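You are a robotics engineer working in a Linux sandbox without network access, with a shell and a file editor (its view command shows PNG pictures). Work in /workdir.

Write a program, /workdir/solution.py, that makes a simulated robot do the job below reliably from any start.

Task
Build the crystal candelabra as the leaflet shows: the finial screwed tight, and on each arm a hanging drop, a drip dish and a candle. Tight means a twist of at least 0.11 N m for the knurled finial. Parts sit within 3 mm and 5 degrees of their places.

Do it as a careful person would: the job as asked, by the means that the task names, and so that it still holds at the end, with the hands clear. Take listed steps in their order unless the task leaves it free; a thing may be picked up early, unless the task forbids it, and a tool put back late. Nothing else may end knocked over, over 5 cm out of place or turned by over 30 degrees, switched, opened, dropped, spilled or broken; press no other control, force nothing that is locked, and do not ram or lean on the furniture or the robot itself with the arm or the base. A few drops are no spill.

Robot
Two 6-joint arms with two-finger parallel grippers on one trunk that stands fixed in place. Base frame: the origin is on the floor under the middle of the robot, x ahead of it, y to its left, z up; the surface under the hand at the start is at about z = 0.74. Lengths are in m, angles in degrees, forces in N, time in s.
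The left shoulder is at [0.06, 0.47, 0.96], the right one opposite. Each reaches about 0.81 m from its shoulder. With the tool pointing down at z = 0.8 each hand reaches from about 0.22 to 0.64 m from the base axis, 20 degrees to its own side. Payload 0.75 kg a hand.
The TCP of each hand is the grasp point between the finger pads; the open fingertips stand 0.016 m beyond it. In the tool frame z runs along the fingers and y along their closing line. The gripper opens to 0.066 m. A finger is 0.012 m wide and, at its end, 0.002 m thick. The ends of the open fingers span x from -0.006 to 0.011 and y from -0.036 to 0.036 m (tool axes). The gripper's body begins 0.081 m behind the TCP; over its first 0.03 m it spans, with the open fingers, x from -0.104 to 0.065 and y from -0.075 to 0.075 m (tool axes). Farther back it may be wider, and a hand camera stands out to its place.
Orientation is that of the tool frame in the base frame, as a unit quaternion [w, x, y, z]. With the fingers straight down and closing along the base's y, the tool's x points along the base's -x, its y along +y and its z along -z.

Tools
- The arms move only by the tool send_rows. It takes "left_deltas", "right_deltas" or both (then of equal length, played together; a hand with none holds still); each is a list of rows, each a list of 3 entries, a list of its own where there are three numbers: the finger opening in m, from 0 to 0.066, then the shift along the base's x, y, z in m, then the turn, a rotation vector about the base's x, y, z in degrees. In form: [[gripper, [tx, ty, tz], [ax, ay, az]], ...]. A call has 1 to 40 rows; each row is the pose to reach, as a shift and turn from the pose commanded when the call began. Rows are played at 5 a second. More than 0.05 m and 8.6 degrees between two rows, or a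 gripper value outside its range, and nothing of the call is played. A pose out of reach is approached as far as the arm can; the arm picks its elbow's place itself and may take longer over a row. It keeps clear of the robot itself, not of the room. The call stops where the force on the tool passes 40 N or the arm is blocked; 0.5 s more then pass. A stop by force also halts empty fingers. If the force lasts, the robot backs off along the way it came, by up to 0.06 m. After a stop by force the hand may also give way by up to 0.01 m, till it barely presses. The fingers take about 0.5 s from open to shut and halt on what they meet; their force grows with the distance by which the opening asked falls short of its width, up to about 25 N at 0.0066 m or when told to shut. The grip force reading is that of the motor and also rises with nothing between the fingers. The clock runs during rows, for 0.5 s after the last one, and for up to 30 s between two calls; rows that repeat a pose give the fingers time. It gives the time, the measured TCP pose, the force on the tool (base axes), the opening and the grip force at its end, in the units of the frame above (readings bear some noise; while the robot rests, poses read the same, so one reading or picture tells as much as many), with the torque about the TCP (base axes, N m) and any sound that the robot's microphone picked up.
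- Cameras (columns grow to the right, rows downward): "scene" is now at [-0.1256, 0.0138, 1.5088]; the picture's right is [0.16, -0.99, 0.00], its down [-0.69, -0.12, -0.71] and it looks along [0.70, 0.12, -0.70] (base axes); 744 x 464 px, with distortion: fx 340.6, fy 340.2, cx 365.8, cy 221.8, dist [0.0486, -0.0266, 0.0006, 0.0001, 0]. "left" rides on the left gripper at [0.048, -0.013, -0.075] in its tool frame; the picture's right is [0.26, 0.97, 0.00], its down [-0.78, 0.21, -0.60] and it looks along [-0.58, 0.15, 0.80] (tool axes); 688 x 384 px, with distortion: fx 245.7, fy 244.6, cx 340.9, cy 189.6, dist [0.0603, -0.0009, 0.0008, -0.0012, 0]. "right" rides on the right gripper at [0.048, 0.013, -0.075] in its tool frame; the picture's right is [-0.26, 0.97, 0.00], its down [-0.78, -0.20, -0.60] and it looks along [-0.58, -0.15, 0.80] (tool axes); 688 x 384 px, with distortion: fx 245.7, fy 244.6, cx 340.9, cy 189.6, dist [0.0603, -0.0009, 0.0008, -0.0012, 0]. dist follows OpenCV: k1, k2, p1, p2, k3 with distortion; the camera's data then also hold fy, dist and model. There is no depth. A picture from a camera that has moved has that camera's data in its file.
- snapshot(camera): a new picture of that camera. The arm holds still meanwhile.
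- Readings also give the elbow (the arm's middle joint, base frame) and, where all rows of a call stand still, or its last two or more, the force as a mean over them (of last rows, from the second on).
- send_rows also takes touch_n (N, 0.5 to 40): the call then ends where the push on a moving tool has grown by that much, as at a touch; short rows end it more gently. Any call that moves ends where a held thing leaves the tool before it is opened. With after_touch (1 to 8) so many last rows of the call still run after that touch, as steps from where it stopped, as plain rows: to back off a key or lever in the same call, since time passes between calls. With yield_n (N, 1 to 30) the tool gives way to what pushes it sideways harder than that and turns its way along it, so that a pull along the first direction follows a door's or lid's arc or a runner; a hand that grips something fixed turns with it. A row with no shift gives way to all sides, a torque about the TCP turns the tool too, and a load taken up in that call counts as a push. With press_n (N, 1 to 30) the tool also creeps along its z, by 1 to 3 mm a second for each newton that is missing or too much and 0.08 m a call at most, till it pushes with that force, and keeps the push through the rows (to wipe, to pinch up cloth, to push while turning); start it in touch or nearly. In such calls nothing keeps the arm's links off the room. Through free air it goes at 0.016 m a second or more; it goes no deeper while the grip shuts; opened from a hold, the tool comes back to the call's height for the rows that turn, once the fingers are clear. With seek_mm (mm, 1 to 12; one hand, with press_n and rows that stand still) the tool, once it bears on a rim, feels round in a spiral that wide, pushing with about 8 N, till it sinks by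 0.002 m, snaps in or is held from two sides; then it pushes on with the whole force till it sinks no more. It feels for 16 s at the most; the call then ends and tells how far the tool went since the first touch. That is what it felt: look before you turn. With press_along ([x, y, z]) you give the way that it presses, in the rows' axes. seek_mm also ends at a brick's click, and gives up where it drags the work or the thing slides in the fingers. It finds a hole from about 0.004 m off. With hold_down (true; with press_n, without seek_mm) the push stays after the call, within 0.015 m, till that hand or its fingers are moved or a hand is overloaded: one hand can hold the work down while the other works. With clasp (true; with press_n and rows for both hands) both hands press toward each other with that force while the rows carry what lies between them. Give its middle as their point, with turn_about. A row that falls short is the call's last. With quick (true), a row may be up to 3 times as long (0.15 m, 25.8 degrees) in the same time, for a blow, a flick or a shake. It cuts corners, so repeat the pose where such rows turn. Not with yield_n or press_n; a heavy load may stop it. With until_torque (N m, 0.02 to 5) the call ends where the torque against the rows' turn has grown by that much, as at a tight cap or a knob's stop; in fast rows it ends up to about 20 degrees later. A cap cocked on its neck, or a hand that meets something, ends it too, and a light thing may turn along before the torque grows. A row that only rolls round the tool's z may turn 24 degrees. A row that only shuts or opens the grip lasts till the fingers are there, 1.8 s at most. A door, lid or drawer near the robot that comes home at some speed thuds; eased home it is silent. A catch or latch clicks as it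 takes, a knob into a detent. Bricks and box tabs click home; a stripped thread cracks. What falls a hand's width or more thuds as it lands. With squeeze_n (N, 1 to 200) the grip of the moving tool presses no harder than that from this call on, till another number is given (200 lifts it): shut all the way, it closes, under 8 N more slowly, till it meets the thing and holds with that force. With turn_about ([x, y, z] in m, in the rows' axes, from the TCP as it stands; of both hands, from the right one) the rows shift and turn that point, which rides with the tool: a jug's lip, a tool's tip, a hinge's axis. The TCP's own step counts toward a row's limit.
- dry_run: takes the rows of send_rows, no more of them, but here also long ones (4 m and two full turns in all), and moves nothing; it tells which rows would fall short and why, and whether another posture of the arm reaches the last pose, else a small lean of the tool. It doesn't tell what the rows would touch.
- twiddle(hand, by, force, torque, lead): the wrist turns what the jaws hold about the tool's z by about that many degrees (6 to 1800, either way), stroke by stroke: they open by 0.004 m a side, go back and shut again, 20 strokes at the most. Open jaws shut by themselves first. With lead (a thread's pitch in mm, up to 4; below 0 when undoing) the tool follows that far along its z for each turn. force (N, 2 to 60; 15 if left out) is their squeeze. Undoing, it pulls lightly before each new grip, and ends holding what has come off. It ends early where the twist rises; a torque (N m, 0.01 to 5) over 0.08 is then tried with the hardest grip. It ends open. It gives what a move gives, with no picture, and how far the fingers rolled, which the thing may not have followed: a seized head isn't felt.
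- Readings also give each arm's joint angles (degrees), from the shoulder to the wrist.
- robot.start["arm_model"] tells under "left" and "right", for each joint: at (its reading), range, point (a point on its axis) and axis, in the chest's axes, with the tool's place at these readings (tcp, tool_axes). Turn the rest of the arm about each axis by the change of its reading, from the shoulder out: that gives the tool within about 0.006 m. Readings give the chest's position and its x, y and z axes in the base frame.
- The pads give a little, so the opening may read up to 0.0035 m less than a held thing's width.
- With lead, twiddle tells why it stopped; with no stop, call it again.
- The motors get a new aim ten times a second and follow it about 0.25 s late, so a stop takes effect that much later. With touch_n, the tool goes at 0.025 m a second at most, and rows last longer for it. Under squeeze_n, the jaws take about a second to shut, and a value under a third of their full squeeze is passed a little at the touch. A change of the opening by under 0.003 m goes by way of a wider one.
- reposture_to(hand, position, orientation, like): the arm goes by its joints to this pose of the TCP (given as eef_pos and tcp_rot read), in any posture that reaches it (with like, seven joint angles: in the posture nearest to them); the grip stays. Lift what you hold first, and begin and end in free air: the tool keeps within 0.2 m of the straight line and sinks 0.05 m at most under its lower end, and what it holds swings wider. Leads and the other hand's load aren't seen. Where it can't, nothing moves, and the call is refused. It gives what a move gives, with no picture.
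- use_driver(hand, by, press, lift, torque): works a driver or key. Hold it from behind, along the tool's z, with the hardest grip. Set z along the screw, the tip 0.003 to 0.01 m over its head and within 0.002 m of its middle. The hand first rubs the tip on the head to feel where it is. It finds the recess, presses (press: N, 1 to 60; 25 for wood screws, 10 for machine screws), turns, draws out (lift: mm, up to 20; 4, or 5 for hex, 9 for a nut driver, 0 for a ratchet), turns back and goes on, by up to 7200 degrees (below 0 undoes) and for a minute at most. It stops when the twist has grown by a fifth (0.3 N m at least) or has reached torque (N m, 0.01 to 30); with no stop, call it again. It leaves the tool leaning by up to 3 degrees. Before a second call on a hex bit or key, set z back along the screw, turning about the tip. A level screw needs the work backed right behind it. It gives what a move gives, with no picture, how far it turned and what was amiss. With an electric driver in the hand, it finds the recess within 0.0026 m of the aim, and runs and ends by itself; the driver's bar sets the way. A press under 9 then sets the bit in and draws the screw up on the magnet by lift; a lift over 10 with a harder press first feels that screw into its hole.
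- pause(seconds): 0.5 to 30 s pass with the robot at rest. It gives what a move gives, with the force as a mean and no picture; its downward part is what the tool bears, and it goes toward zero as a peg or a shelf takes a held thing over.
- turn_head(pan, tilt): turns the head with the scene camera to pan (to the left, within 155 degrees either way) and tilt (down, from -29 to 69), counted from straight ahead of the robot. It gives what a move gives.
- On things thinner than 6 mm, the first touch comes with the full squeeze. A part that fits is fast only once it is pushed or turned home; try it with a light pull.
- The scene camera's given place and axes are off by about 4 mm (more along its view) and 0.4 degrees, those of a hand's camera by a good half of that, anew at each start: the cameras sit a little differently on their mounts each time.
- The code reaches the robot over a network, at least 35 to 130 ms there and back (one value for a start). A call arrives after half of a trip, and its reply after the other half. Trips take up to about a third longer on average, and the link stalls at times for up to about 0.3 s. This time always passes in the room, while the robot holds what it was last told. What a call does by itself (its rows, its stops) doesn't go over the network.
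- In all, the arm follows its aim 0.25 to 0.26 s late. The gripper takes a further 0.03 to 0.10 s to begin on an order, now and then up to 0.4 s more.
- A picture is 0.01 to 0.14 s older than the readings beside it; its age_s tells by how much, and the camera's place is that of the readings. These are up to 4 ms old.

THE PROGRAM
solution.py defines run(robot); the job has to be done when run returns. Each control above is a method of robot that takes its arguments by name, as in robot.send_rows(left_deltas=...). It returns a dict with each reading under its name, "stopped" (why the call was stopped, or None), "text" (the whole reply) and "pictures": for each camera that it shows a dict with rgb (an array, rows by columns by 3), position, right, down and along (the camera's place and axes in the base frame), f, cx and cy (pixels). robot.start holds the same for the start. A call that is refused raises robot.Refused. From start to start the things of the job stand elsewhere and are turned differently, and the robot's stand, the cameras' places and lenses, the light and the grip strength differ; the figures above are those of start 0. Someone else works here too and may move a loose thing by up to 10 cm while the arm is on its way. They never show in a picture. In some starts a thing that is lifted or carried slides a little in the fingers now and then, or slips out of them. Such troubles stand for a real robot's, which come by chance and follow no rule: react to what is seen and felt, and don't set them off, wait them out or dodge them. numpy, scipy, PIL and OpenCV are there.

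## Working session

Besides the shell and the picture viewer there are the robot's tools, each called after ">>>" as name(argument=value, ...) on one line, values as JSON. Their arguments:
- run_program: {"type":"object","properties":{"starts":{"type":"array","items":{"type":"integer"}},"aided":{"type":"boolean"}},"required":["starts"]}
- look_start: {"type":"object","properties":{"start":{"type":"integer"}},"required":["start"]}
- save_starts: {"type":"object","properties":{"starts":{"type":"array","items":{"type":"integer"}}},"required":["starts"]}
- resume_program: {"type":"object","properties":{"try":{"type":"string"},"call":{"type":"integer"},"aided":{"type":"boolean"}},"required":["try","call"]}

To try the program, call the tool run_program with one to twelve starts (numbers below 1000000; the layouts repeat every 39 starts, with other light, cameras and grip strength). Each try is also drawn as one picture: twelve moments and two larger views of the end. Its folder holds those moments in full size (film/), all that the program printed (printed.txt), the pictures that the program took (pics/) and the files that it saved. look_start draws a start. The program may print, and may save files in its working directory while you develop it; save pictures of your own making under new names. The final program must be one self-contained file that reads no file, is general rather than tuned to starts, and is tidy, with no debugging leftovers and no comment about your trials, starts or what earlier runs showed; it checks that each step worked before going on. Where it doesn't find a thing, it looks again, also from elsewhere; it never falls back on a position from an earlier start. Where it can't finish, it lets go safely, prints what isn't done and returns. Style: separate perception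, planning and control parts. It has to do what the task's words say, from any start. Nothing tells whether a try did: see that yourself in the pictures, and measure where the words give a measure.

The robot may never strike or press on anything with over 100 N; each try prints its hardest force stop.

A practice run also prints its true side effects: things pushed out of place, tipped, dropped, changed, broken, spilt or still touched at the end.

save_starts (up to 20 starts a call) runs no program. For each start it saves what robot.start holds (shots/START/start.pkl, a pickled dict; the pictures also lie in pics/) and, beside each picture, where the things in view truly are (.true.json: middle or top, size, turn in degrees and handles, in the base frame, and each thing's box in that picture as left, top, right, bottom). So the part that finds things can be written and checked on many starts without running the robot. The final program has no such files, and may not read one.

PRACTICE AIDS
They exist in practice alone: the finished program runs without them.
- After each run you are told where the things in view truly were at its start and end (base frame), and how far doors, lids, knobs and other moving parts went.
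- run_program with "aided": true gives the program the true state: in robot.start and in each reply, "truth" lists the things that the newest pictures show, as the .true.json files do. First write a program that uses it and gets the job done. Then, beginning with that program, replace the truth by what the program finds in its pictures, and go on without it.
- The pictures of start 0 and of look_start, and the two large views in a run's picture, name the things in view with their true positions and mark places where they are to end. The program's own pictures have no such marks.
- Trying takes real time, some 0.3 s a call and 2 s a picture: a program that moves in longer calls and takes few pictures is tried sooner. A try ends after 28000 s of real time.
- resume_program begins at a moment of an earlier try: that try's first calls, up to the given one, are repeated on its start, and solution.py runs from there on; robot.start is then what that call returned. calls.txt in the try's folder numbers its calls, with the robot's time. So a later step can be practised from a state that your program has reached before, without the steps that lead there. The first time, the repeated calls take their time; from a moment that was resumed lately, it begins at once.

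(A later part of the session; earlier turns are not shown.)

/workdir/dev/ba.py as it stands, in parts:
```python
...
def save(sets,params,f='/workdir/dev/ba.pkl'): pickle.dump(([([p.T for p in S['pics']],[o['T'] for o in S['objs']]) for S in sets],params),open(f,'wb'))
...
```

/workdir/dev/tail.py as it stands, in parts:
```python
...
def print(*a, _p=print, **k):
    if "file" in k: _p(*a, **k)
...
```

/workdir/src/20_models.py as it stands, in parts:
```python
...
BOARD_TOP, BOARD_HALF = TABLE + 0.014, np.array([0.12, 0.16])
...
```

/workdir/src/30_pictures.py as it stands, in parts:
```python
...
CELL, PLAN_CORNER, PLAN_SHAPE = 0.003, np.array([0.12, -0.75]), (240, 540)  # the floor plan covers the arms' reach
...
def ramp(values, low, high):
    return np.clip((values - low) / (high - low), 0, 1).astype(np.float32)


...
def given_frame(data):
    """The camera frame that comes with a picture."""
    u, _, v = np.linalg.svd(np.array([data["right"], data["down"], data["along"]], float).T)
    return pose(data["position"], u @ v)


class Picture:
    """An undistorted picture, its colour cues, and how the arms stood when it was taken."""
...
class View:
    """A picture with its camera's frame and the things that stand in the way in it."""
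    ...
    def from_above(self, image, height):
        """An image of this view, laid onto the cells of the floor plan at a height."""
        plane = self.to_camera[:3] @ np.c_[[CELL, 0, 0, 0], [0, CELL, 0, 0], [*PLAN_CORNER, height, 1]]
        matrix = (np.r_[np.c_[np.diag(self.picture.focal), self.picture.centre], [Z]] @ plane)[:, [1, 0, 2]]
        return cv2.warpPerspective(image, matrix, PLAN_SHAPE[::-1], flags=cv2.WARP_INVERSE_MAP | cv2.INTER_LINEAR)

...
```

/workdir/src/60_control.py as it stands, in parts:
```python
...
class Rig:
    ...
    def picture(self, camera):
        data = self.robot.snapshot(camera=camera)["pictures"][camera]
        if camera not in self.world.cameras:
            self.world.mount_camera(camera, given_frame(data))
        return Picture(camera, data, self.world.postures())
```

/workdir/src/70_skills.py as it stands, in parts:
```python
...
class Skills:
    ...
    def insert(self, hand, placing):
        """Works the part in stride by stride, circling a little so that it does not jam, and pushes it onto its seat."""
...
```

>>> run_program(starts=[128,140,141,144,145,147,148,149,151,152,153,155], aided=true)

```text
start 128: the program ran to its end; ended at 1840 s after 736 calls; force stops 0; side effects: none; picture: runs/025_start128/film.png
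truly, at the start (base frame, m): candelabra stand middle [0.49, 0.038, 0.857], turned -75.0 degrees; scroll arm middle [0.308, 0.262, 0.804], turned -89.0 degrees; crystal drop middle [0.324, -0.226, 0.794], turned -90.0 degrees; pink drip dish middle [0.556, -0.13, 0.747], turned 47.0 degrees; cream candle middle [0.535, -0.225, 0.815], turned -90.0 degrees; scroll arm middle [0.408, 0.263, 0.804], turned -89.0 degrees; crystal drop middle [0.326, -0.306, 0.794], turned -90.0 degrees; pink drip dish middle [0.456, -0.309, 0.761], turned -90.0 degrees; cream candle middle [0.535, -0.305, 0.815], turned -90.0 degrees; scroll arm middle [0.508, 0.265, 0.804], turned -89.0 degrees; crystal drop middle [0.326, -0.386, 0.794], turned -90.0 degrees; pink drip dish middle [0.569, -0.47, 0.747], turned -53.0 degrees; cream candle middle [0.535, -0.385, 0.815], turned -90.0 degrees; pink glass column middle [0.395, 0.505, 0.792], turned 52.0 degrees; knurled finial middle [0.538, 0.486, 0.765], turned -41.0 degrees; arm board middle [0.408, 0.3, 0.764], turned -89.0 degrees
truly, at the end (base frame, m): candelabra stand middle [0.354, 0.06, 0.857], turned -75.0 degrees; scroll arm middle [0.288, 0.125, 0.875], turned 135.0 degrees; crystal drop middle [0.315, -0.084, 0.846], turned 45.0 degrees; pink drip dish middle [0.458, 0.087, 0.896], turned 141.0 degrees; cream candle middle [0.325, -0.047, 0.953], turned 39.0 degrees; scroll arm middle [0.443, 0.084, 0.876], turned 15.0 degrees; crystal drop middle [0.247, 0.164, 0.847], turned -2.0 degrees; pink drip dish middle [0.277, 0.135, 0.896], turned -15.0 degrees; cream candle middle [0.275, 0.137, 0.953], turned 37.0 degrees; scroll arm middle [0.33, -0.03, 0.875], turned -105.0 degrees; crystal drop middle [0.498, 0.098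, 0.847], turned -121.0 degrees; pink drip dish middle [0.326, -0.044, 0.896], turned 91.0 degrees; cream candle middle [0.46, 0.087, 0.953], turned 41.0 degrees; pink glass column middle [0.353, 0.06, 0.91], turned 45.0 degrees; knurled finial middle [0.354, 0.06, 0.988], turned 148.0 degrees; arm board middle [0.408, 0.3, 0.764], turned -89.0 degrees
ok

start 140: the program ran to its end; ended at 1820 s after 739 calls; force stops 0; side effects: none; picture: runs/025_start140/film.png
truly, at the start (base frame, m): candelabra stand middle [0.401, 0.051, 0.857], turned 76.0 degrees; scroll arm middle [0.353, 0.292, 0.804], turned -92.0 degrees; crystal drop middle [0.343, -0.208, 0.794], turned -100.0 degrees; pink drip dish middle [0.445, -0.146, 0.747], turned -70.0 degrees; cream candle middle [0.55, -0.244, 0.815], turned -100.0 degrees; scroll arm middle [0.453, 0.289, 0.804], turned -92.0 degrees; crystal drop middle [0.33, -0.287, 0.794], turned -100.0 degrees; pink drip dish middle [0.453, -0.24, 0.761], turned 175.0 degrees; cream candle middle [0.536, -0.323, 0.815], turned -100.0 degrees; scroll arm middle [0.542, 0.274, 0.77], turned -31.0 degrees; crystal drop middle [0.316, -0.366, 0.794], turned -100.0 degrees; pink drip dish middle [0.536, -0.477, 0.747], turned 2.0 degrees; cream candle middle [0.523, -0.401, 0.815], turned -100.0 degrees; pink glass column middle [0.562, 0.135, 0.792], turned -88.0 degrees; knurled finial middle [0.527, 0.438, 0.779], turned 2.0 degrees; candle board middle [0.438, -0.305, 0.764], turned -100.0 degrees
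truly, at the end (base frame, m): candelabra stand middle [0.416, 0.089, 0.857], turned 77.0 degrees; scroll arm middle [0.325, 0.11, 0.876], turned 167.0 degrees; crystal drop middle [0.458, -0.056, 0.846], turned -100.0 degrees; pink drip dish middle [0.311, 0.113, 0.896], turned -145.0 degrees; cream candle middle [0.447, -0.017, 0.953], turned -41.0 degrees; scroll arm middle [0.478, 0.157, 0.876], turned 47.0 degrees; crystal drop middle [0.27, 0.123, 0.847], turned -17.0 degrees; pink drip dish middle [0.447, -0.014, 0.896], turned -76.0 degrees; cream candle middle [0.308, 0.113, 0.953], turned 49.0 degrees; scroll arm middle [0.442, 0.001, 0.875], turned -73.0 degrees; crystal drop middle [0.517, 0.199, 0.847], turned 141.0 degrees; pink drip dish middle [0.489, 0.169, 0.896], turned 125.0 degrees; cream candle middle [0.489, 0.171, 0.953], turned 133.0 degrees; pink glass column middle [0.415, 0.089, 0.91], turned -170.0 degrees; knurled finial middle [0.416, 0.089, 0.988], turned 112.0 degrees; arm board middle [0.454, 0.325, 0.764], turned -91.0 degrees
ok

start 141: the program ran to its end; ended at 1761 s after 712 calls; force stops 0; side effects: none; picture: runs/025_start141/film.png
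truly, at the start (base frame, m): candelabra stand middle [0.487, 0.024, 0.857], turned 74.0 degrees; scroll arm middle [0.349, 0.328, 0.793], turned 109.0 degrees; crystal drop middle [0.324, -0.176, 0.794], turned -90.0 degrees; pink drip dish middle [0.401, -0.129, 0.759], turned -151.0 degrees; cream candle middle [0.535, -0.175, 0.815], turned -90.0 degrees; scroll arm middle [0.429, 0.329, 0.804], turned -90.0 degrees; crystal drop middle [0.326, -0.256, 0.794], turned -90.0 degrees; pink drip dish middle [0.477, -0.282, 0.761], turned 15.0 degrees; cream candle middle [0.535, -0.255, 0.815], turned -90.0 degrees; scroll arm middle [0.536, 0.401, 0.788], turned 93.0 degrees; crystal drop middle [0.326, -0.336, 0.794], turned -90.0 degrees; pink drip dish middle [0.426, -0.432, 0.747], turned -75.0 degrees; cream candle middle [0.535, -0.335, 0.815], turned -90.0 degrees; pink glass column middle [0.6, 0.173, 0.792], turned 17.0 degrees; knurled finial middle [0.43, 0.439, 0.779], turned -12.0 degrees; candle board middle [0.435, -0.255, 0.764], turned -90.0 degrees
truly, at the end (base frame, m): candelabra stand middle [0.401, 0.081, 0.857], turned 75.0 degrees; scroll arm middle [0.311, 0.105, 0.875], turned 165.0 degrees; crystal drop middle [0.439, -0.063, 0.846], turned -38.0 degrees; pink drip dish middle [0.297, 0.11, 0.896], turned 123.0 degrees; cream candle middle [0.429, -0.025, 0.953], turned 28.0 degrees; scroll arm middle [0.466, 0.147, 0.875], turned 45.0 degrees; crystal drop middle [0.257, 0.121, 0.846], turned -26.0 degrees; pink drip dish middle [0.429, -0.022, 0.896], turned 164.0 degrees; cream candle middle [0.294, 0.109, 0.953], turned 46.0 degrees; scroll arm middle [0.425, -0.008, 0.875], turned -75.0 degrees; crystal drop middle [0.506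, 0.188, 0.847], turned 85.0 degrees; pink drip dish middle [0.477, 0.158, 0.896], turned -27.0 degrees; cream candle middle [0.478, 0.159, 0.953], turned 108.0 degrees; pink glass column middle [0.401, 0.081, 0.91], turned -31.0 degrees; knurled finial middle [0.401, 0.081, 0.988], turned -9.0 degrees; arm board middle [0.429, 0.365, 0.764], turned -90.0 degrees
ok

start 144: the program ran to its end; ended at 1871 s after 761 calls; force stops 0; side effects: none; picture: runs/025_start144/film.png
truly, at the start (base frame, m): candelabra stand middle [0.522, 0.157, 0.857], turned 94.0 degrees; scroll arm middle [0.317, 0.362, 0.804], turned -91.0 degrees; crystal drop middle [0.303, -0.101, 0.794], turned -90.0 degrees; pink drip dish middle [0.372, 0.199, 0.747], turned -55.0 degrees; cream candle middle [0.514, -0.1, 0.815], turned -90.0 degrees; scroll arm middle [0.399, 0.378, 0.78], turned -106.0 degrees; crystal drop middle [0.305, -0.181, 0.794], turned -90.0 degrees; pink drip dish middle [0.332, -0.036, 0.752], turned 43.0 degrees; cream candle middle [0.514, -0.18, 0.815], turned -90.0 degrees; scroll arm middle [0.517, 0.357, 0.804], turned -91.0 degrees; crystal drop middle [0.305, -0.261, 0.794], turned -90.0 degrees; pink drip dish middle [0.449, -0.076, 0.761], turned -59.0 degrees; cream candle middle [0.515, -0.26, 0.815], turned -90.0 degrees; pink glass column middle [0.527, 0.59, 0.792], turned 172.0 degrees; knurled finial middle [0.376, 0.574, 0.765], turned -126.0 degrees; candle board middle [0.414, -0.18, 0.764], turned -90.0 degrees
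truly, at the end (base frame, m): candelabra stand middle [0.407, 0.088, 0.857], turned 103.0 degrees; scroll arm middle [0.316, 0.067, 0.875], turned -167.0 degrees; crystal drop middle [0.261, 0.054, 0.846], turned -146.0 degrees; pink drip dish middle [0.44, 0.189, 0.896], turned -68.0 degrees; cream candle middle [0.442, 0.192, 0.953], turned -7.0 degrees; scroll arm middle [0.469, 0.02, 0.876], turned -47.0 degrees; crystal drop middle [0.45, 0.232, 0.847], turned -104.0 degrees; pink drip dish middle [0.301, 0.063, 0.896], turned -9.0 degrees; cream candle middle [0.481, 0.006, 0.953], turned -126.0 degrees; scroll arm middle [0.435, 0.176, 0.876], turned 73.0 degrees; crystal drop middle [0.508, -0.022, 0.847], turned 50.0 degrees; pink drip dish middle [0.48, 0.009, 0.896], turned 28.0 degrees; cream candle middle [0.299, 0.062, 0.953], turned -88.0 degrees; pink glass column middle [0.406, 0.088, 0.91], turned 27.0 degrees; knurled finial middle [0.407, 0.088, 0.988], turned -97.0 degrees; arm board middle [0.418, 0.396, 0.764], turned -91.0 degrees
ok

start 145: the program ran to its end; ended at 1933 s after 755 calls; force stops 0; side effects: none; picture: runs/025_start145/film.png
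truly, at the start (base frame, m): candelabra stand middle [0.394, 0.106, 0.857], turned -12.0 degrees; scroll arm middle [0.283, 0.293, 0.774], turned -84.0 degrees; crystal drop middle [0.333, -0.174, 0.794], turned -90.0 degrees; pink drip dish middle [0.462, -0.092, 0.747], turned -139.0 degrees; cream candle middle [0.544, -0.173, 0.815], turned -90.0 degrees; scroll arm middle [0.441, 0.306, 0.804], turned -90.0 degrees; crystal drop middle [0.334, -0.254, 0.794], turned -90.0 degrees; pink drip dish middle [0.638, -0.248, 0.747], turned 21.0 degrees; cream candle middle [0.544, -0.253, 0.815], turned -90.0 degrees; scroll arm middle [0.559, 0.298, 0.77], turned 10.0 degrees; crystal drop middle [0.335, -0.334, 0.794], turned -90.0 degrees; pink drip dish middle [0.327, -0.103, 0.747], turned -103.0 degrees; cream candle middle [0.544, -0.333, 0.815], turned -90.0 degrees; pink glass column middle [0.457, 0.54, 0.792], turned -73.0 degrees; knurled finial middle [0.537, 0.246, 0.779], turned -119.0 degrees; candle board middle [0.444, -0.253, 0.764], turned -90.0 degrees
truly, at the end (base frame, m): candelabra stand middle [0.394, 0.106, 0.857], turned -12.0 degrees; scroll arm middle [0.463, 0.044, 0.875], turned -42.0 degrees; crystal drop middle [0.252, 0.06, 0.846], turned 65.0 degrees; pink drip dish middle [0.474, 0.034, 0.896], turned -38.0 degrees; cream candle middle [0.289, 0.072, 0.953], turned 46.0 degrees; scroll arm middle [0.306, 0.078, 0.875], turned -162.0 degrees; crystal drop middle [0.505, 0.006, 0.846], turned 38.0 degrees; pink drip dish middle [0.416, 0.212, 0.896], turned 176.0 degrees; cream candle middle [0.475, 0.031, 0.953], turned 2.0 degrees; scroll arm middle [0.413, 0.197, 0.875], turned 78.0 degrees; crystal drop middle [0.425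, 0.252, 0.847], turned 101.0 degrees; pink drip dish middle [0.292, 0.073, 0.896], turned -146.0 degrees; cream candle middle [0.416, 0.214, 0.953], turned 168.0 degrees; pink glass column middle [0.394, 0.107, 0.91], turned 122.0 degrees; knurled finial middle [0.394, 0.106, 0.988], turned 19.0 degrees; arm board middle [0.441, 0.343, 0.764], turned -90.0 degrees
ok

start 147: the program ran to its end; ended at 1908 s after 765 calls; force stops 0; side effects: none; picture: runs/025_start147/film.png
truly, at the start (base frame, m): candelabra stand middle [0.46, 0.066, 0.857], turned 68.0 degrees; scroll arm middle [0.347, 0.327, 0.793], turned 75.0 degrees; crystal drop middle [0.305, -0.171, 0.794], turned -89.0 degrees; pink drip dish middle [0.404, -0.199, 0.761], turned -179.0 degrees; cream candle middle [0.515, -0.168, 0.815], turned -89.0 degrees; scroll arm middle [0.447, 0.302, 0.804], turned -91.0 degrees; crystal drop middle [0.307, -0.251, 0.794], turned -89.0 degrees; pink drip dish middle [0.525, -0.093, 0.747], turned 36.0 degrees; cream candle middle [0.516, -0.248, 0.815], turned -89.0 degrees; scroll arm middle [0.537, 0.283, 0.793], turned 82.0 degrees; crystal drop middle [0.307, -0.331, 0.794], turned -89.0 degrees; pink drip dish middle [0.425, -0.436, 0.747], turned 166.0 degrees; cream candle middle [0.517, -0.328, 0.815], turned -89.0 degrees; pink glass column middle [0.623, 0.353, 0.792], turned -51.0 degrees; knurled finial middle [0.486, 0.547, 0.765], turned -95.0 degrees; candle board middle [0.416, -0.249, 0.764], turned -89.0 degrees
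truly, at the end (base frame, m): candelabra stand middle [0.409, 0.111, 0.857], turned 69.0 degrees; scroll arm middle [0.424, 0.02, 0.875], turned -81.0 degrees; crystal drop middle [0.434, -0.037, 0.846], turned 23.0 degrees; pink drip dish middle [0.427, 0.005, 0.896], turned 99.0 degrees; cream candle middle [0.307, 0.151, 0.953], turned 177.0 degrees; scroll arm middle [0.322, 0.144, 0.875], turned 159.0 degrees; crystal drop middle [0.525, 0.205, 0.847], turned 42.0 degrees; pink drip dish middle [0.492, 0.18, 0.896], turned -42.0 degrees; cream candle middle [0.427, 0.003, 0.953], turned -49.0 degrees; scroll arm middle [0.48, 0.17, 0.875], turned 39.0 degrees; crystal drop middle [0.267, 0.166, 0.846], turned 168.0 degrees; pink drip dish middle [0.309, 0.151, 0.896], turned 156.0 degrees; cream candle middle [0.494, 0.182, 0.953], turned 150.0 degrees; pink glass column middle [0.409, 0.111, 0.91], turned -81.0 degrees; knurled finial middle [0.409, 0.111, 0.988], turned -33.0 degrees; arm board middle [0.448, 0.339, 0.764], turned -91.0 degrees
ok

start 148: the program ran to its end; ended at 1887 s after 737 calls; force stops 0; side effects: none; picture: runs/025_start148/film.png
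truly, at the start (base frame, m): candelabra stand middle [0.393, 0.22, 0.857], turned -7.0 degrees; scroll arm middle [0.282, 0.444, 0.804], turned -83.0 degrees; crystal drop middle [0.28, -0.057, 0.794], turned -89.0 degrees; pink drip dish middle [0.535, 0.134, 0.747], turned -13.0 degrees; cream candle middle [0.491, -0.052, 0.815], turned -89.0 degrees; scroll arm middle [0.419, 0.455, 0.77], turned -105.0 degrees; crystal drop middle [0.283, -0.137, 0.794], turned -89.0 degrees; pink drip dish middle [0.415, 0.07, 0.747], turned 18.0 degrees; cream candle middle [0.492, -0.132, 0.815], turned -89.0 degrees; scroll arm middle [0.548, 0.482, 0.759], turned -85.0 degrees; crystal drop middle [0.285, -0.217, 0.794], turned -89.0 degrees; pink drip dish middle [0.345, -0.23, 0.761], turned 173.0 degrees; cream candle middle [0.494, -0.212, 0.815], turned -89.0 degrees; pink glass column middle [0.51, 0.674, 0.792], turned 26.0 degrees; knurled finial middle [0.251, 0.679, 0.765], turned -38.0 degrees; candle board middle [0.392, -0.134, 0.764], turned -89.0 degrees
truly, at the end (base frame, m): candelabra stand middle [0.36, 0.217, 0.857], turned -11.0 degrees; scroll arm middle [0.431, 0.157, 0.875], turned -41.0 degrees; crystal drop middle [0.386, 0.364, 0.847], turned 15.0 degrees; pink drip dish middle [0.442, 0.147, 0.896], turned 177.0 degrees; cream candle middle [0.257, 0.181, 0.953], turned 33.0 degrees; scroll arm middle [0.273, 0.186, 0.875], turned -161.0 degrees; crystal drop middle [0.219, 0.166, 0.846], turned -6.0 degrees; pink drip dish middle [0.38, 0.323, 0.896], turned -169.0 degrees; cream candle middle [0.443, 0.145, 0.953], turned 18.0 degrees; scroll arm middle [0.377, 0.308, 0.875], turned 79.0 degrees; crystal drop middle [0.474, 0.12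, 0.846], turned 9.0 degrees; pink drip dish middle [0.259, 0.182, 0.896], turned 120.0 degrees; cream candle middle [0.379, 0.325, 0.953], turned -173.0 degrees; pink glass column middle [0.361, 0.217, 0.91], turned -164.0 degrees; knurled finial middle [0.36, 0.217, 0.988], turned -156.0 degrees; chutney middle [0.31, -0.62, 0.771], turned -103.0 degrees
ok

start 149: the program ran to its end; ended at 1936 s after 789 calls; force stops 0; side effects: none; picture: runs/025_start149/film.png
truly, at the start (base frame, m): candelabra stand middle [0.457, 0.13, 0.857], turned 179.0 degrees; scroll arm middle [0.432, 0.436, 0.792], turned 104.0 degrees; crystal drop middle [0.385, -0.098, 0.794], turned -96.0 degrees; pink drip dish middle [0.59, -0.347, 0.751], turned -98.0 degrees; cream candle middle [0.595, -0.12, 0.815], turned -96.0 degrees; scroll arm middle [0.507, 0.381, 0.804], turned -92.0 degrees; crystal drop middle [0.378, -0.178, 0.794], turned -96.0 degrees; pink drip dish middle [0.407, -0.376, 0.747], turned -169.0 degrees; cream candle middle [0.586, -0.199, 0.815], turned -96.0 degrees; scroll arm middle [0.563, 0.42, 0.77], turned 67.0 degrees; crystal drop middle [0.369, -0.257, 0.794], turned -96.0 degrees; pink drip dish middle [0.386, -0.031, 0.751], turned -68.0 degrees; cream candle middle [0.578, -0.279, 0.815], turned -96.0 degrees; pink glass column middle [0.545, 0.583, 0.792], turned 127.0 degrees; knurled finial middle [0.514, 0.253, 0.765], turned 176.0 degrees; candle board middle [0.487, -0.189, 0.764], turned -96.0 degrees
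truly, at the end (base frame, m): candelabra stand middle [0.457, 0.13, 0.857], turned 179.0 degrees; scroll arm middle [0.455, 0.037, 0.875], turned -91.0 degrees; crystal drop middle [0.453, -0.021, 0.846], turned -13.0 degrees; pink drip dish middle [0.552, 0.18, 0.896], turned -132.0 degrees; cream candle middle [0.555, 0.18, 0.953], turned -77.0 degrees; scroll arm middle [0.378, 0.178, 0.875], turned 149.0 degrees; crystal drop middle [0.33, 0.208, 0.846], turned -126.0 degrees; pink drip dish middle [0.364, 0.186, 0.896], turned -10.0 degrees; cream candle middle [0.363, 0.187, 0.953], turned -119.0 degrees; scroll arm middle [0.538, 0.173, 0.876], turned 29.0 degrees; crystal drop middle [0.588, 0.201, 0.847], turned -54.0 degrees; pink drip dish middle [0.455, 0.021, 0.896], turned -49.0 degrees; cream candle middle [0.455, 0.02, 0.953], turned -161.0 degrees; pink glass column middle [0.456, 0.13, 0.91], turned 9.0 degrees; knurled finial middle [0.457, 0.13, 0.988], turned -130.0 degrees; chutney middle [0.41, -0.72, 0.771], turned -103.0 degrees
ok

start 151: the program ran to its end; ended at 1791 s after 715 calls; force stops 0; side effects: none; picture: runs/025_start151/film.png
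truly, at the start (base frame, m): candelabra stand middle [0.385, 0.062, 0.857], turned -113.0 degrees; scroll arm middle [0.346, 0.286, 0.804], turned -89.0 degrees; crystal drop middle [0.324, -0.226, 0.794], turned -90.0 degrees; pink drip dish middle [0.368, -0.466, 0.747], turned 72.0 degrees; cream candle middle [0.535, -0.225, 0.815], turned -90.0 degrees; scroll arm middle [0.446, 0.288, 0.804], turned -89.0 degrees; crystal drop middle [0.326, -0.306, 0.794], turned -90.0 degrees; pink drip dish middle [0.549, -0.135, 0.747], turned -22.0 degrees; cream candle middle [0.535, -0.305, 0.815], turned -90.0 degrees; scroll arm middle [0.546, 0.289, 0.804], turned -89.0 degrees; crystal drop middle [0.326, -0.386, 0.794], turned -90.0 degrees; pink drip dish middle [0.619, -0.426, 0.752], turned 24.0 degrees; cream candle middle [0.535, -0.385, 0.815], turned -90.0 degrees; pink glass column middle [0.463, 0.5, 0.756], turned -178.0 degrees; knurled finial middle [0.495, 0.349, 0.779], turned 173.0 degrees; arm board middle [0.446, 0.325, 0.764], turned -89.0 degrees
truly, at the end (base frame, m): candelabra stand middle [0.385, 0.062, 0.857], turned -113.0 degrees; scroll arm middle [0.47, 0.026, 0.875], turned -23.0 degrees; crystal drop middle [0.266, -0.028, 0.846], turned 79.0 degrees; pink drip dish middle [0.371, 0.169, 0.896], turned 97.0 degrees; cream candle middle [0.297, -0.006, 0.953], turned 38.0 degrees; scroll arm middle [0.373, 0.153, 0.876], turned 97.0 degrees; crystal drop middle [0.366, 0.21, 0.847], turned -135.0 degrees; pink drip dish middle [0.484, 0.019, 0.896], turned 92.0 degrees; cream candle middle [0.486, 0.019, 0.953], turned 13.0 degrees; scroll arm middle [0.311, 0.006, 0.875], turned -143.0 degrees; crystal drop middle [0.523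, 0.003, 0.846], turned 63.0 degrees; pink drip dish middle [0.3, -0.004, 0.896], turned 106.0 degrees; cream candle middle [0.368, 0.17, 0.953], turned 16.0 degrees; pink glass column middle [0.386, 0.062, 0.91], turned 10.0 degrees; knurled finial middle [0.385, 0.062, 0.988], turned 42.0 degrees; candle board middle [0.435, -0.305, 0.764], turned -90.0 degrees
ok

start 152: the program ran to its end; ended at 1717 s after 709 calls; force stops 0; side effects: none; picture: runs/025_start152/film.png
truly, at the start (base frame, m): candelabra stand middle [0.493, 0.072, 0.857], turned -59.0 degrees; scroll arm middle [0.39, 0.42, 0.769], turned -96.0 degrees; crystal drop middle [0.316, -0.127, 0.794], turned -88.0 degrees; pink drip dish middle [0.324, -0.006, 0.747], turned 70.0 degrees; cream candle middle [0.526, -0.12, 0.815], turned -88.0 degrees; scroll arm middle [0.438, 0.396, 0.804], turned -88.0 degrees; crystal drop middle [0.319, -0.207, 0.794], turned -88.0 degrees; pink drip dish middle [0.614, -0.318, 0.753], turned 175.0 degrees; cream candle middle [0.529, -0.2, 0.815], turned -88.0 degrees; scroll arm middle [0.538, 0.4, 0.804], turned -88.0 degrees; crystal drop middle [0.322, -0.287, 0.794], turned -88.0 degrees; pink drip dish middle [0.386, -0.145, 0.761], turned 19.0 degrees; cream candle middle [0.531, -0.28, 0.815], turned -88.0 degrees; pink glass column middle [0.472, 0.285, 0.792], turned 179.0 degrees; knurled finial middle [0.465, 0.217, 0.765], turned 178.0 degrees; candle board middle [0.429, -0.203, 0.764], turned -88.0 degrees
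truly, at the end (base frame, m): candelabra stand middle [0.434, 0.103, 0.857], turned -56.0 degrees; scroll arm middle [0.44, 0.011, 0.875], turned -86.0 degrees; crystal drop middle [0.444, -0.046, 0.846], turned -2.0 degrees; pink drip dish middle [0.337, 0.151, 0.896], turned -146.0 degrees; cream candle middle [0.526, 0.165, 0.953], turned -96.0 degrees; scroll arm middle [0.511, 0.155, 0.875], turned 34.0 degrees; crystal drop middle [0.557, 0.188, 0.847], turned -76.0 degrees; pink drip dish middle [0.441, -0.004, 0.896], turned -86.0 degrees; cream candle middle [0.335, 0.151, 0.953], turned -148.0 degrees; scroll arm middle [0.351, 0.144, 0.875], turned 154.0 degrees; crystal drop middle [0.3, 0.168, 0.846], turned -147.0 degrees; pink drip dish middle [0.524, 0.164, 0.896], turned -40.0 degrees; cream candle middle [0.441, -0.007, 0.953], turned -155.0 degrees; pink glass column middle [0.434, 0.104, 0.91], turned 74.0 degrees; knurled finial middle [0.434, 0.103, 0.988], turned -147.0 degrees; arm board middle [0.437, 0.433, 0.764], turned -88.0 degrees
ok

start 153: the program ran to its end; ended at 1833 s after 767 calls; force stops 0; side effects: none; picture: runs/025_start153/film.png
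truly, at the start (base frame, m): candelabra stand middle [0.431, 0.063, 0.857], turned 51.0 degrees; scroll arm middle [0.337, 0.348, 0.804], turned -91.0 degrees; crystal drop middle [0.3, -0.19, 0.794], turned -87.0 degrees; pink drip dish middle [0.378, -0.193, 0.761], turned 161.0 degrees; cream candle middle [0.51, -0.179, 0.815], turned -87.0 degrees; scroll arm middle [0.437, 0.347, 0.804], turned -91.0 degrees; crystal drop middle [0.305, -0.27, 0.794], turned -87.0 degrees; pink drip dish middle [0.582, -0.24, 0.757], turned 128.0 degrees; cream candle middle [0.514, -0.258, 0.815], turned -87.0 degrees; scroll arm middle [0.529, 0.263, 0.771], turned 155.0 degrees; crystal drop middle [0.31, -0.35, 0.794], turned -87.0 degrees; pink drip dish middle [0.555, -0.098, 0.747], turned -14.0 degrees; cream candle middle [0.519, -0.338, 0.815], turned -87.0 degrees; pink glass column middle [0.51, 0.219, 0.792], turned -179.0 degrees; knurled finial middle [0.577, 0.436, 0.779], turned 91.0 degrees; candle board middle [0.414, -0.264, 0.764], turned -87.0 degrees
truly, at the end (base frame, m): candelabra stand middle [0.371, 0.132, 0.857], turned 52.0 degrees; scroll arm middle [0.298, 0.189, 0.876], turned 142.0 degrees; crystal drop middle [0.35, -0.016, 0.846], turned 129.0 degrees; pink drip dish middle [0.356, 0.025, 0.896], turned 15.0 degrees; cream candle middle [0.356, 0.023, 0.953], turned -47.0 degrees; scroll arm middle [0.457, 0.167, 0.876], turned 22.0 degrees; pink drip dish middle [0.286, 0.197, 0.896], turned 174.0 degrees; cream candle middle [0.283, 0.199, 0.953], turned 10.0 degrees; scroll arm middle [0.358, 0.04, 0.875], turned -98.0 degrees; crystal drop middle [0.254, 0.224, 0.847], turned 55.0 degrees; pink drip dish middle [0.472, 0.174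, 0.896], turned 151.0 degrees; cream candle middle [0.472, 0.176, 0.953], turned 148.0 degrees; pink glass column middle [0.371, 0.132, 0.91], turned 151.0 degrees; knurled finial middle [0.371, 0.132, 0.988], turned -176.0 degrees; arm board middle [0.437, 0.384, 0.764], turned -91.0 degrees; candle board middle [0.414, -0.264, 0.764], turned -87.0 degrees
ok

start 155: the program ran to its end; ended at 15 s after 13 calls; force stops 0; side effects: none; picture: runs/025_start155/film.png
truly, at the start (base frame, m): candelabra stand middle [0.388, -0.033, 0.857], turned 177.0 degrees; scroll arm middle [0.348, 0.283, 0.804], turned -82.0 degrees; crystal drop middle [0.324, -0.176, 0.794], turned -90.0 degrees; pink drip dish middle [0.407, -0.261, 0.761], turned 119.0 degrees; cream candle middle [0.535, -0.175, 0.815], turned -90.0 degrees; scroll arm middle [0.433, 0.279, 0.793], turned 74.0 degrees; crystal drop middle [0.326, -0.256, 0.794], turned -90.0 degrees; pink drip dish middle [0.571, -0.118, 0.754], turned 100.0 degrees; cream candle middle [0.535, -0.255, 0.815], turned -90.0 degrees; scroll arm middle [0.546, 0.31, 0.804], turned -82.0 degrees; crystal drop middle [0.326, -0.336, 0.794], turned -90.0 degrees; pink drip dish middle [0.381, -0.411, 0.747], turned -52.0 degrees; cream candle middle [0.535, -0.335, 0.815], turned -90.0 degrees; pink glass column middle [0.394, 0.4, 0.806], turned -77.0 degrees; knurled finial middle [0.6, 0.327, 0.779], turned -138.0 degrees; candle board middle [0.435, -0.255, 0.764], turned -90.0 degrees
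truly, at the end (base frame, m): candelabra stand middle [0.388, -0.033, 0.857], turned 177.0 degrees; scroll arm middle [0.348, 0.283, 0.804], turned -82.0 degrees; crystal drop middle [0.324, -0.176, 0.794], turned -90.0 degrees; pink drip dish middle [0.407, -0.261, 0.761], turned 119.0 degrees; cream candle middle [0.535, -0.175, 0.815], turned -90.0 degrees; scroll arm middle [0.433, 0.279, 0.793], turned 74.0 degrees; crystal drop middle [0.326, -0.256, 0.794], turned -90.0 degrees; pink drip dish middle [0.571, -0.118, 0.754], turned 100.0 degrees; cream candle middle [0.535, -0.255, 0.815], turned -90.0 degrees; scroll arm middle [0.546, 0.31, 0.804], turned -82.0 degrees; crystal drop middle [0.326, -0.336, 0.794], turned -90.0 degrees; pink drip dish middle [0.381, -0.411, 0.747], turned -52.0 degrees; cream candle middle [0.535, -0.335, 0.815], turned -90.0 degrees; pink glass column middle [0.394, 0.4, 0.806], turned -77.0 degrees; knurled finial middle [0.6, 0.327, 0.779], turned -138.0 degrees; arm board middle [0.442, 0.333, 0.764], turned -82.0 degrees
Setback('the two boards are not to be seen')
```

```bash
cd /workdir; export OMP_NUM_THREADS=1 OPENBLAS_NUM_THREADS=1; python dev/fin.py 025; for r in runs/025_*; do echo $r $(grep -c SETBACK $r/log.txt) $(grep -c SOUND $r/log.txt); grep "SETBACK\|SOUND" $r/log.txt | cut -c1-150; done; ls runs/025_start155/pics
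```

```text
025_start128  colu ([0,-1,-1],0) fini ([0,0,-8],0)  arm ([2,0,-3],2,0) ([1,0,-2],2,0) ([1,1,-3],2,0) drop ([-1,0,-6],2) ([-1,-1,-5],2) ([-1,2,-5],2) dish ([2,0,-3],2) ([1,-1,-3],2) ([1,1,-3],2) cand ([5,0,-4],2) ([3,-1,-4],2) ([4,1,-4],2)
025_start140  colu ([-1,1,-1],0) fini ([0,0,-8],0)  arm ([0,1,-2],2,0) ([2,0,-2],2,0) ([0,-1,-3],2,0) drop ([-1,1,-5],2) ([0,0,-5],2) ([1,-2,-6],2) dish ([2,1,-3],2) ([2,0,-3],2) ([1,0,-3],2) cand ([4,3,-4],2) ([4,1,-4],2) ([4,-1,-4],2)
025_start141  colu ([0,0,-1],0) fini ([0,0,-8],0)  arm ([1,1,-3],2,0) ([2,0,-3],2,0) ([1,0,-3],2,0) drop ([0,1,-5],2) ([-1,-1,-6],2) ([-1,-1,-6],2) dish ([2,1,-3],2) ([2,-1,-3],2) ([1,0,-3],2) cand ([3,1,-4],2) ([4,1,-4],2) ([3,0,-4],2)
025_start144  colu ([0,1,-1],0) fini ([0,0,-8],0)  arm ([1,-1,-2],3,0) ([2,0,-3],2,0) ([0,-1,-2],2,0) drop ([0,1,-5],3) ([0,0,-6],2) ([-1,-1,-5],2) dish ([0,-2,-3],3) ([3,1,-3],2) ([1,0,-3],2) cand ([3,-3,-4],3) ([5,1,-4],2) ([4,-2,-4],2)
025_start145  colu ([-1,1,-1],0) fini ([0,0,-8],0)  arm ([1,0,-3],2,0) ([1,0,-3],2,0) ([1,-1,-3],2,0) drop ([-1,0,-6],2) ([-1,0,-5],2) ([-1,0,-6],2) dish ([1,0,-3],2) ([2,1,-3],2) ([1,0,-3],2) cand ([4,-2,-4],2) ([4,1,-4],2) ([4,0,-4],2)
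025_start147  colu ([0,0,-1],0) fini ([0,0,-8],0)  arm ([1,1,-3],2,0) ([1,0,-3],2,0) ([1,1,-3],2,0) drop ([-1,0,-5],2) ([2,0,-6],2) ([0,2,-6],2) dish ([2,1,-3],2) ([1,-2,-3],2) ([1,1,-3],2) cand ([5,2,-4],2) ([3,-1,-4],2) ([3,1,-4],2)
025_start148  colu ([1,1,-1],0) fini ([0,0,-8],0)  arm ([1,1,-3],2,0) ([1,1,-3],2,0) ([1,1,-3],2,0) drop ([-1,2,-6],2) ([-1,3,-5],2) ([0,2,-6],2) dish ([2,1,-3],2) ([2,1,-3],2) ([1,0,-3],2) cand ([4,0,-4],2) ([3,2,-4],2) ([3,1,-4],2)
025_start149  colu ([1,1,-1],0) fini ([0,0,-8],0)  arm ([1,0,-3],2,0) ([1,0,-3],2,0) ([0,-2,-2],3,0) drop ([-1,-1,-6],2) ([1,-1,-6],2) ([-1,-1,-5],3) dish ([2,0,-3],2) ([3,0,-3],2) ([1,-2,-3],3) cand ([4,0,-4],2) ([4,0,-4],2) ([4,-4,-4],3)
025_start151  colu ([-1,1,-1],0) fini ([0,0,-8],0)  arm ([1,0,-3],2,0) ([1,0,-3],2,0) ([0,1,-2],2,0) drop ([-1,0,-6],2) ([0,0,-6],2) ([-1,1,-5],2) dish ([1,2,-3],2) ([2,-1,-3],2) ([2,1,-3],2) cand ([5,1,-4],2) ([4,0,-4],2) ([3,4,-4],3)
025_start152  colu ([-1,0,-1],0) fini ([0,0,-8],0)  arm ([1,0,-3],2,0) ([1,0,-3],2,0) ([1,0,-3],2,0) drop ([-1,0,-6],2) ([-1,2,-5],2) ([-1,0,-6],2) dish ([1,0,-3],2) ([3,0,-3],2) ([2,-1,-3],2) cand ([4,-1,-4],2) ([5,0,-4],2) ([4,0,-4],2)
025_start153  colu ([0,0,-1],0) fini ([0,0,-8],0)  arm ([1,0,-2],3,0) ([1,0,-2],2,0) ([1,0,-3],2,0) drop ([0,0,-5],3) ([-1,0,-5],2) ([-1,0,-6],2) dish ([3,1,-3],3) ([1,1,-3],2) ([2,0,-3],2) cand ([4,3,-4],3) ([4,1,-4],2) ([4,0,-4],2)
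025_start155  colu  fini   arm  drop  dish  cand 
runs/025_start128 1 0
[149] SETBACK the finial does not find its opening
runs/025_start140 0 0
runs/025_start141 0 0
runs/025_start144 4 0
[40] SETBACK the fingers missed the stand
[259] SETBACK the left arm stopped: stopped in row 12 (left hand): the held thing left the tool; the commanded pose is now the measured one
[259] SETBACK the arm has left the fingers
[344] SETBACK the fingers missed the arm
runs/025_start145 0 0
runs/025_start147 1 0
[88] SETBACK the finial is no longer where it was
runs/025_start148 0 0
runs/025_start149 1 0
[128] SETBACK the finial does not find its opening
runs/025_start151 0 0
runs/025_start152 1 0
[379] SETBACK the left arm cannot reach along the line
runs/025_start153 0 0
runs/025_start155 1 0
[12] SETBACK the two boards are not to be seen
000_left.json
000_left.png
000_right.json
000_right.png
000_scene.json
000_scene.png
008_scene.json
008_scene.png
010_scene.json
010_scene.png
012_scene.json
012_scene.png
014_scene.json
014_scene.png
015_scene.json
015_scene.png
```

View /workdir/runs/025_start155/pics/008_scene.png

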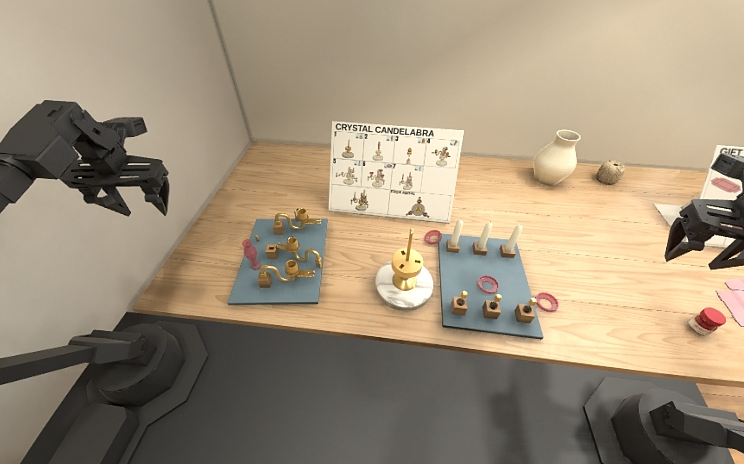

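```bash
cd /workdir; export OMP_NUM_THREADS=1 OPENBLAS_NUM_THREADS=1; cat > dev/bd.py <<'E'
"""board/stand/leaflet detection on all first scene pictures of runs"""
import sys,glob,json,os; sys.path.insert(0,'/workdir/dev')
for _f in sorted(glob.glob('/workdir/src/[0-9]*.py')): exec(compile(open(_f).read(),_f,'exec'))
from PIL import Image
def load(png):
    d=json.load(open(png[:-4]+'.json')); d['rgb']=np.array(Image.open(png).convert('RGB'))
    return View(Picture('scene',d,{}),given_frame(d))
E
cat > /tmp/b.py <<'E'
exec(open('/workdir/dev/bd.py').read())
print(open('/workdir/runs/025_start155/pics/008_scene.json').read()[:600])
ims=[]
for n in ('008','010','012','014'):
    view=load(f'/workdir/runs/025_start155/pics/{n}_scene.png')
    warmth=view.picture.warmth
    print(np.percentile(warmth,[0.2,1,2,4,10,30]))
    blue = ramp(np.percentile(warmth, 1) - warmth, -0.2, -0.1)
    plan = view.from_above(blue, BOARD_TOP) > 0.5
    op=ndimage.binary_opening(plan, iterations=2)
    count, labels, stats, _ = cv2.connectedComponentsWithStats(op.astype(np.uint8))
    for label in 1 + np.argsort(-stats[1:, cv2.CC_STAT_AREA])[:4]:
        print(n,stats[label],np.array(cv2.minAreaRect(np.argwhere(labels == label).astype(np.float32))[1])*CELL)
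    top=view.from_above(view.picture.rgb,BOARD_TOP)
    ims.append(np.hstack([top,np.dstack([plan*120+op*135]*3).astype(np.uint8)])[::-1,::-1])
Image.fromarray(np.vstack(ims)).save('/tmp/a.png')
E
python /tmp/b.py
```

```text
{"position": [-0.1254, 0.0099, 1.5083], "right": [0.1205, -0.9927, 0.0], "down": [-0.7011, -0.0851, -0.708], "along": [0.7028, 0.0853, -0.7062], "f": 315.9, "cx": 365.8, "cy": 221.8, "fy": 315.5, "dist": [0.0486, -0.0266, 0.0006, 0.0001, 0], "model": "radial", "age_s": 0.031}
[-0.12877408 -0.11585193 -0.09344814  0.05437711  0.06253049  0.13761832]
008 [ 125   53   80  107 5958] [0.23699995 0.31799995]
008 [ 323   88   83   78 2537] [0.22225053 0.23838512]
008 [ 316   53   84   63 2402] [0.1641902  0.23801214]
008 [215  76  17  13 129] [0.02757716 0.04879036]
[-0.12995013 -0.11609119 -0.08827492  0.05310121  0.06031233  0.07529855]
010 [ 125   54   79  106 5921] [0.23399995 0.31499995]
010 [ 322   89   84   78 2506] [0.22102988 0.23554195]
010 [ 315   53   84   64 2385] [0.16692277 0.23690343]
010 [215  77  15  12 110] [0.02545584 0.04242641]
[-0.12868436 -0.11770254 -0.10316063  0.05053369  0.06356748  0.15612071]
012 [ 125   53   80  107 6054] [0.237 0.318]
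012 [ 323   88   84   76 2524] [0.22346857 0.23552257]
012 [ 316   52   84   64 2379] [0.16568348 0.23630269]
012 [215  75  16  13 127] [0.02969848 0.04454773]
[-0.13072895 -0.11907887 -0.10205142  0.05527693  0.06375099  0.17319605]
014 [ 125   54   79  107 5923] [0.31799995 0.23399995]
014 [ 322   87   84   81 2628] [0.22885897 0.23659531]
014 [ 315   53   84   63 2429] [0.16419019 0.23801214]
014 [214  76  16  13 110] [0.02545584 0.04454772]
```

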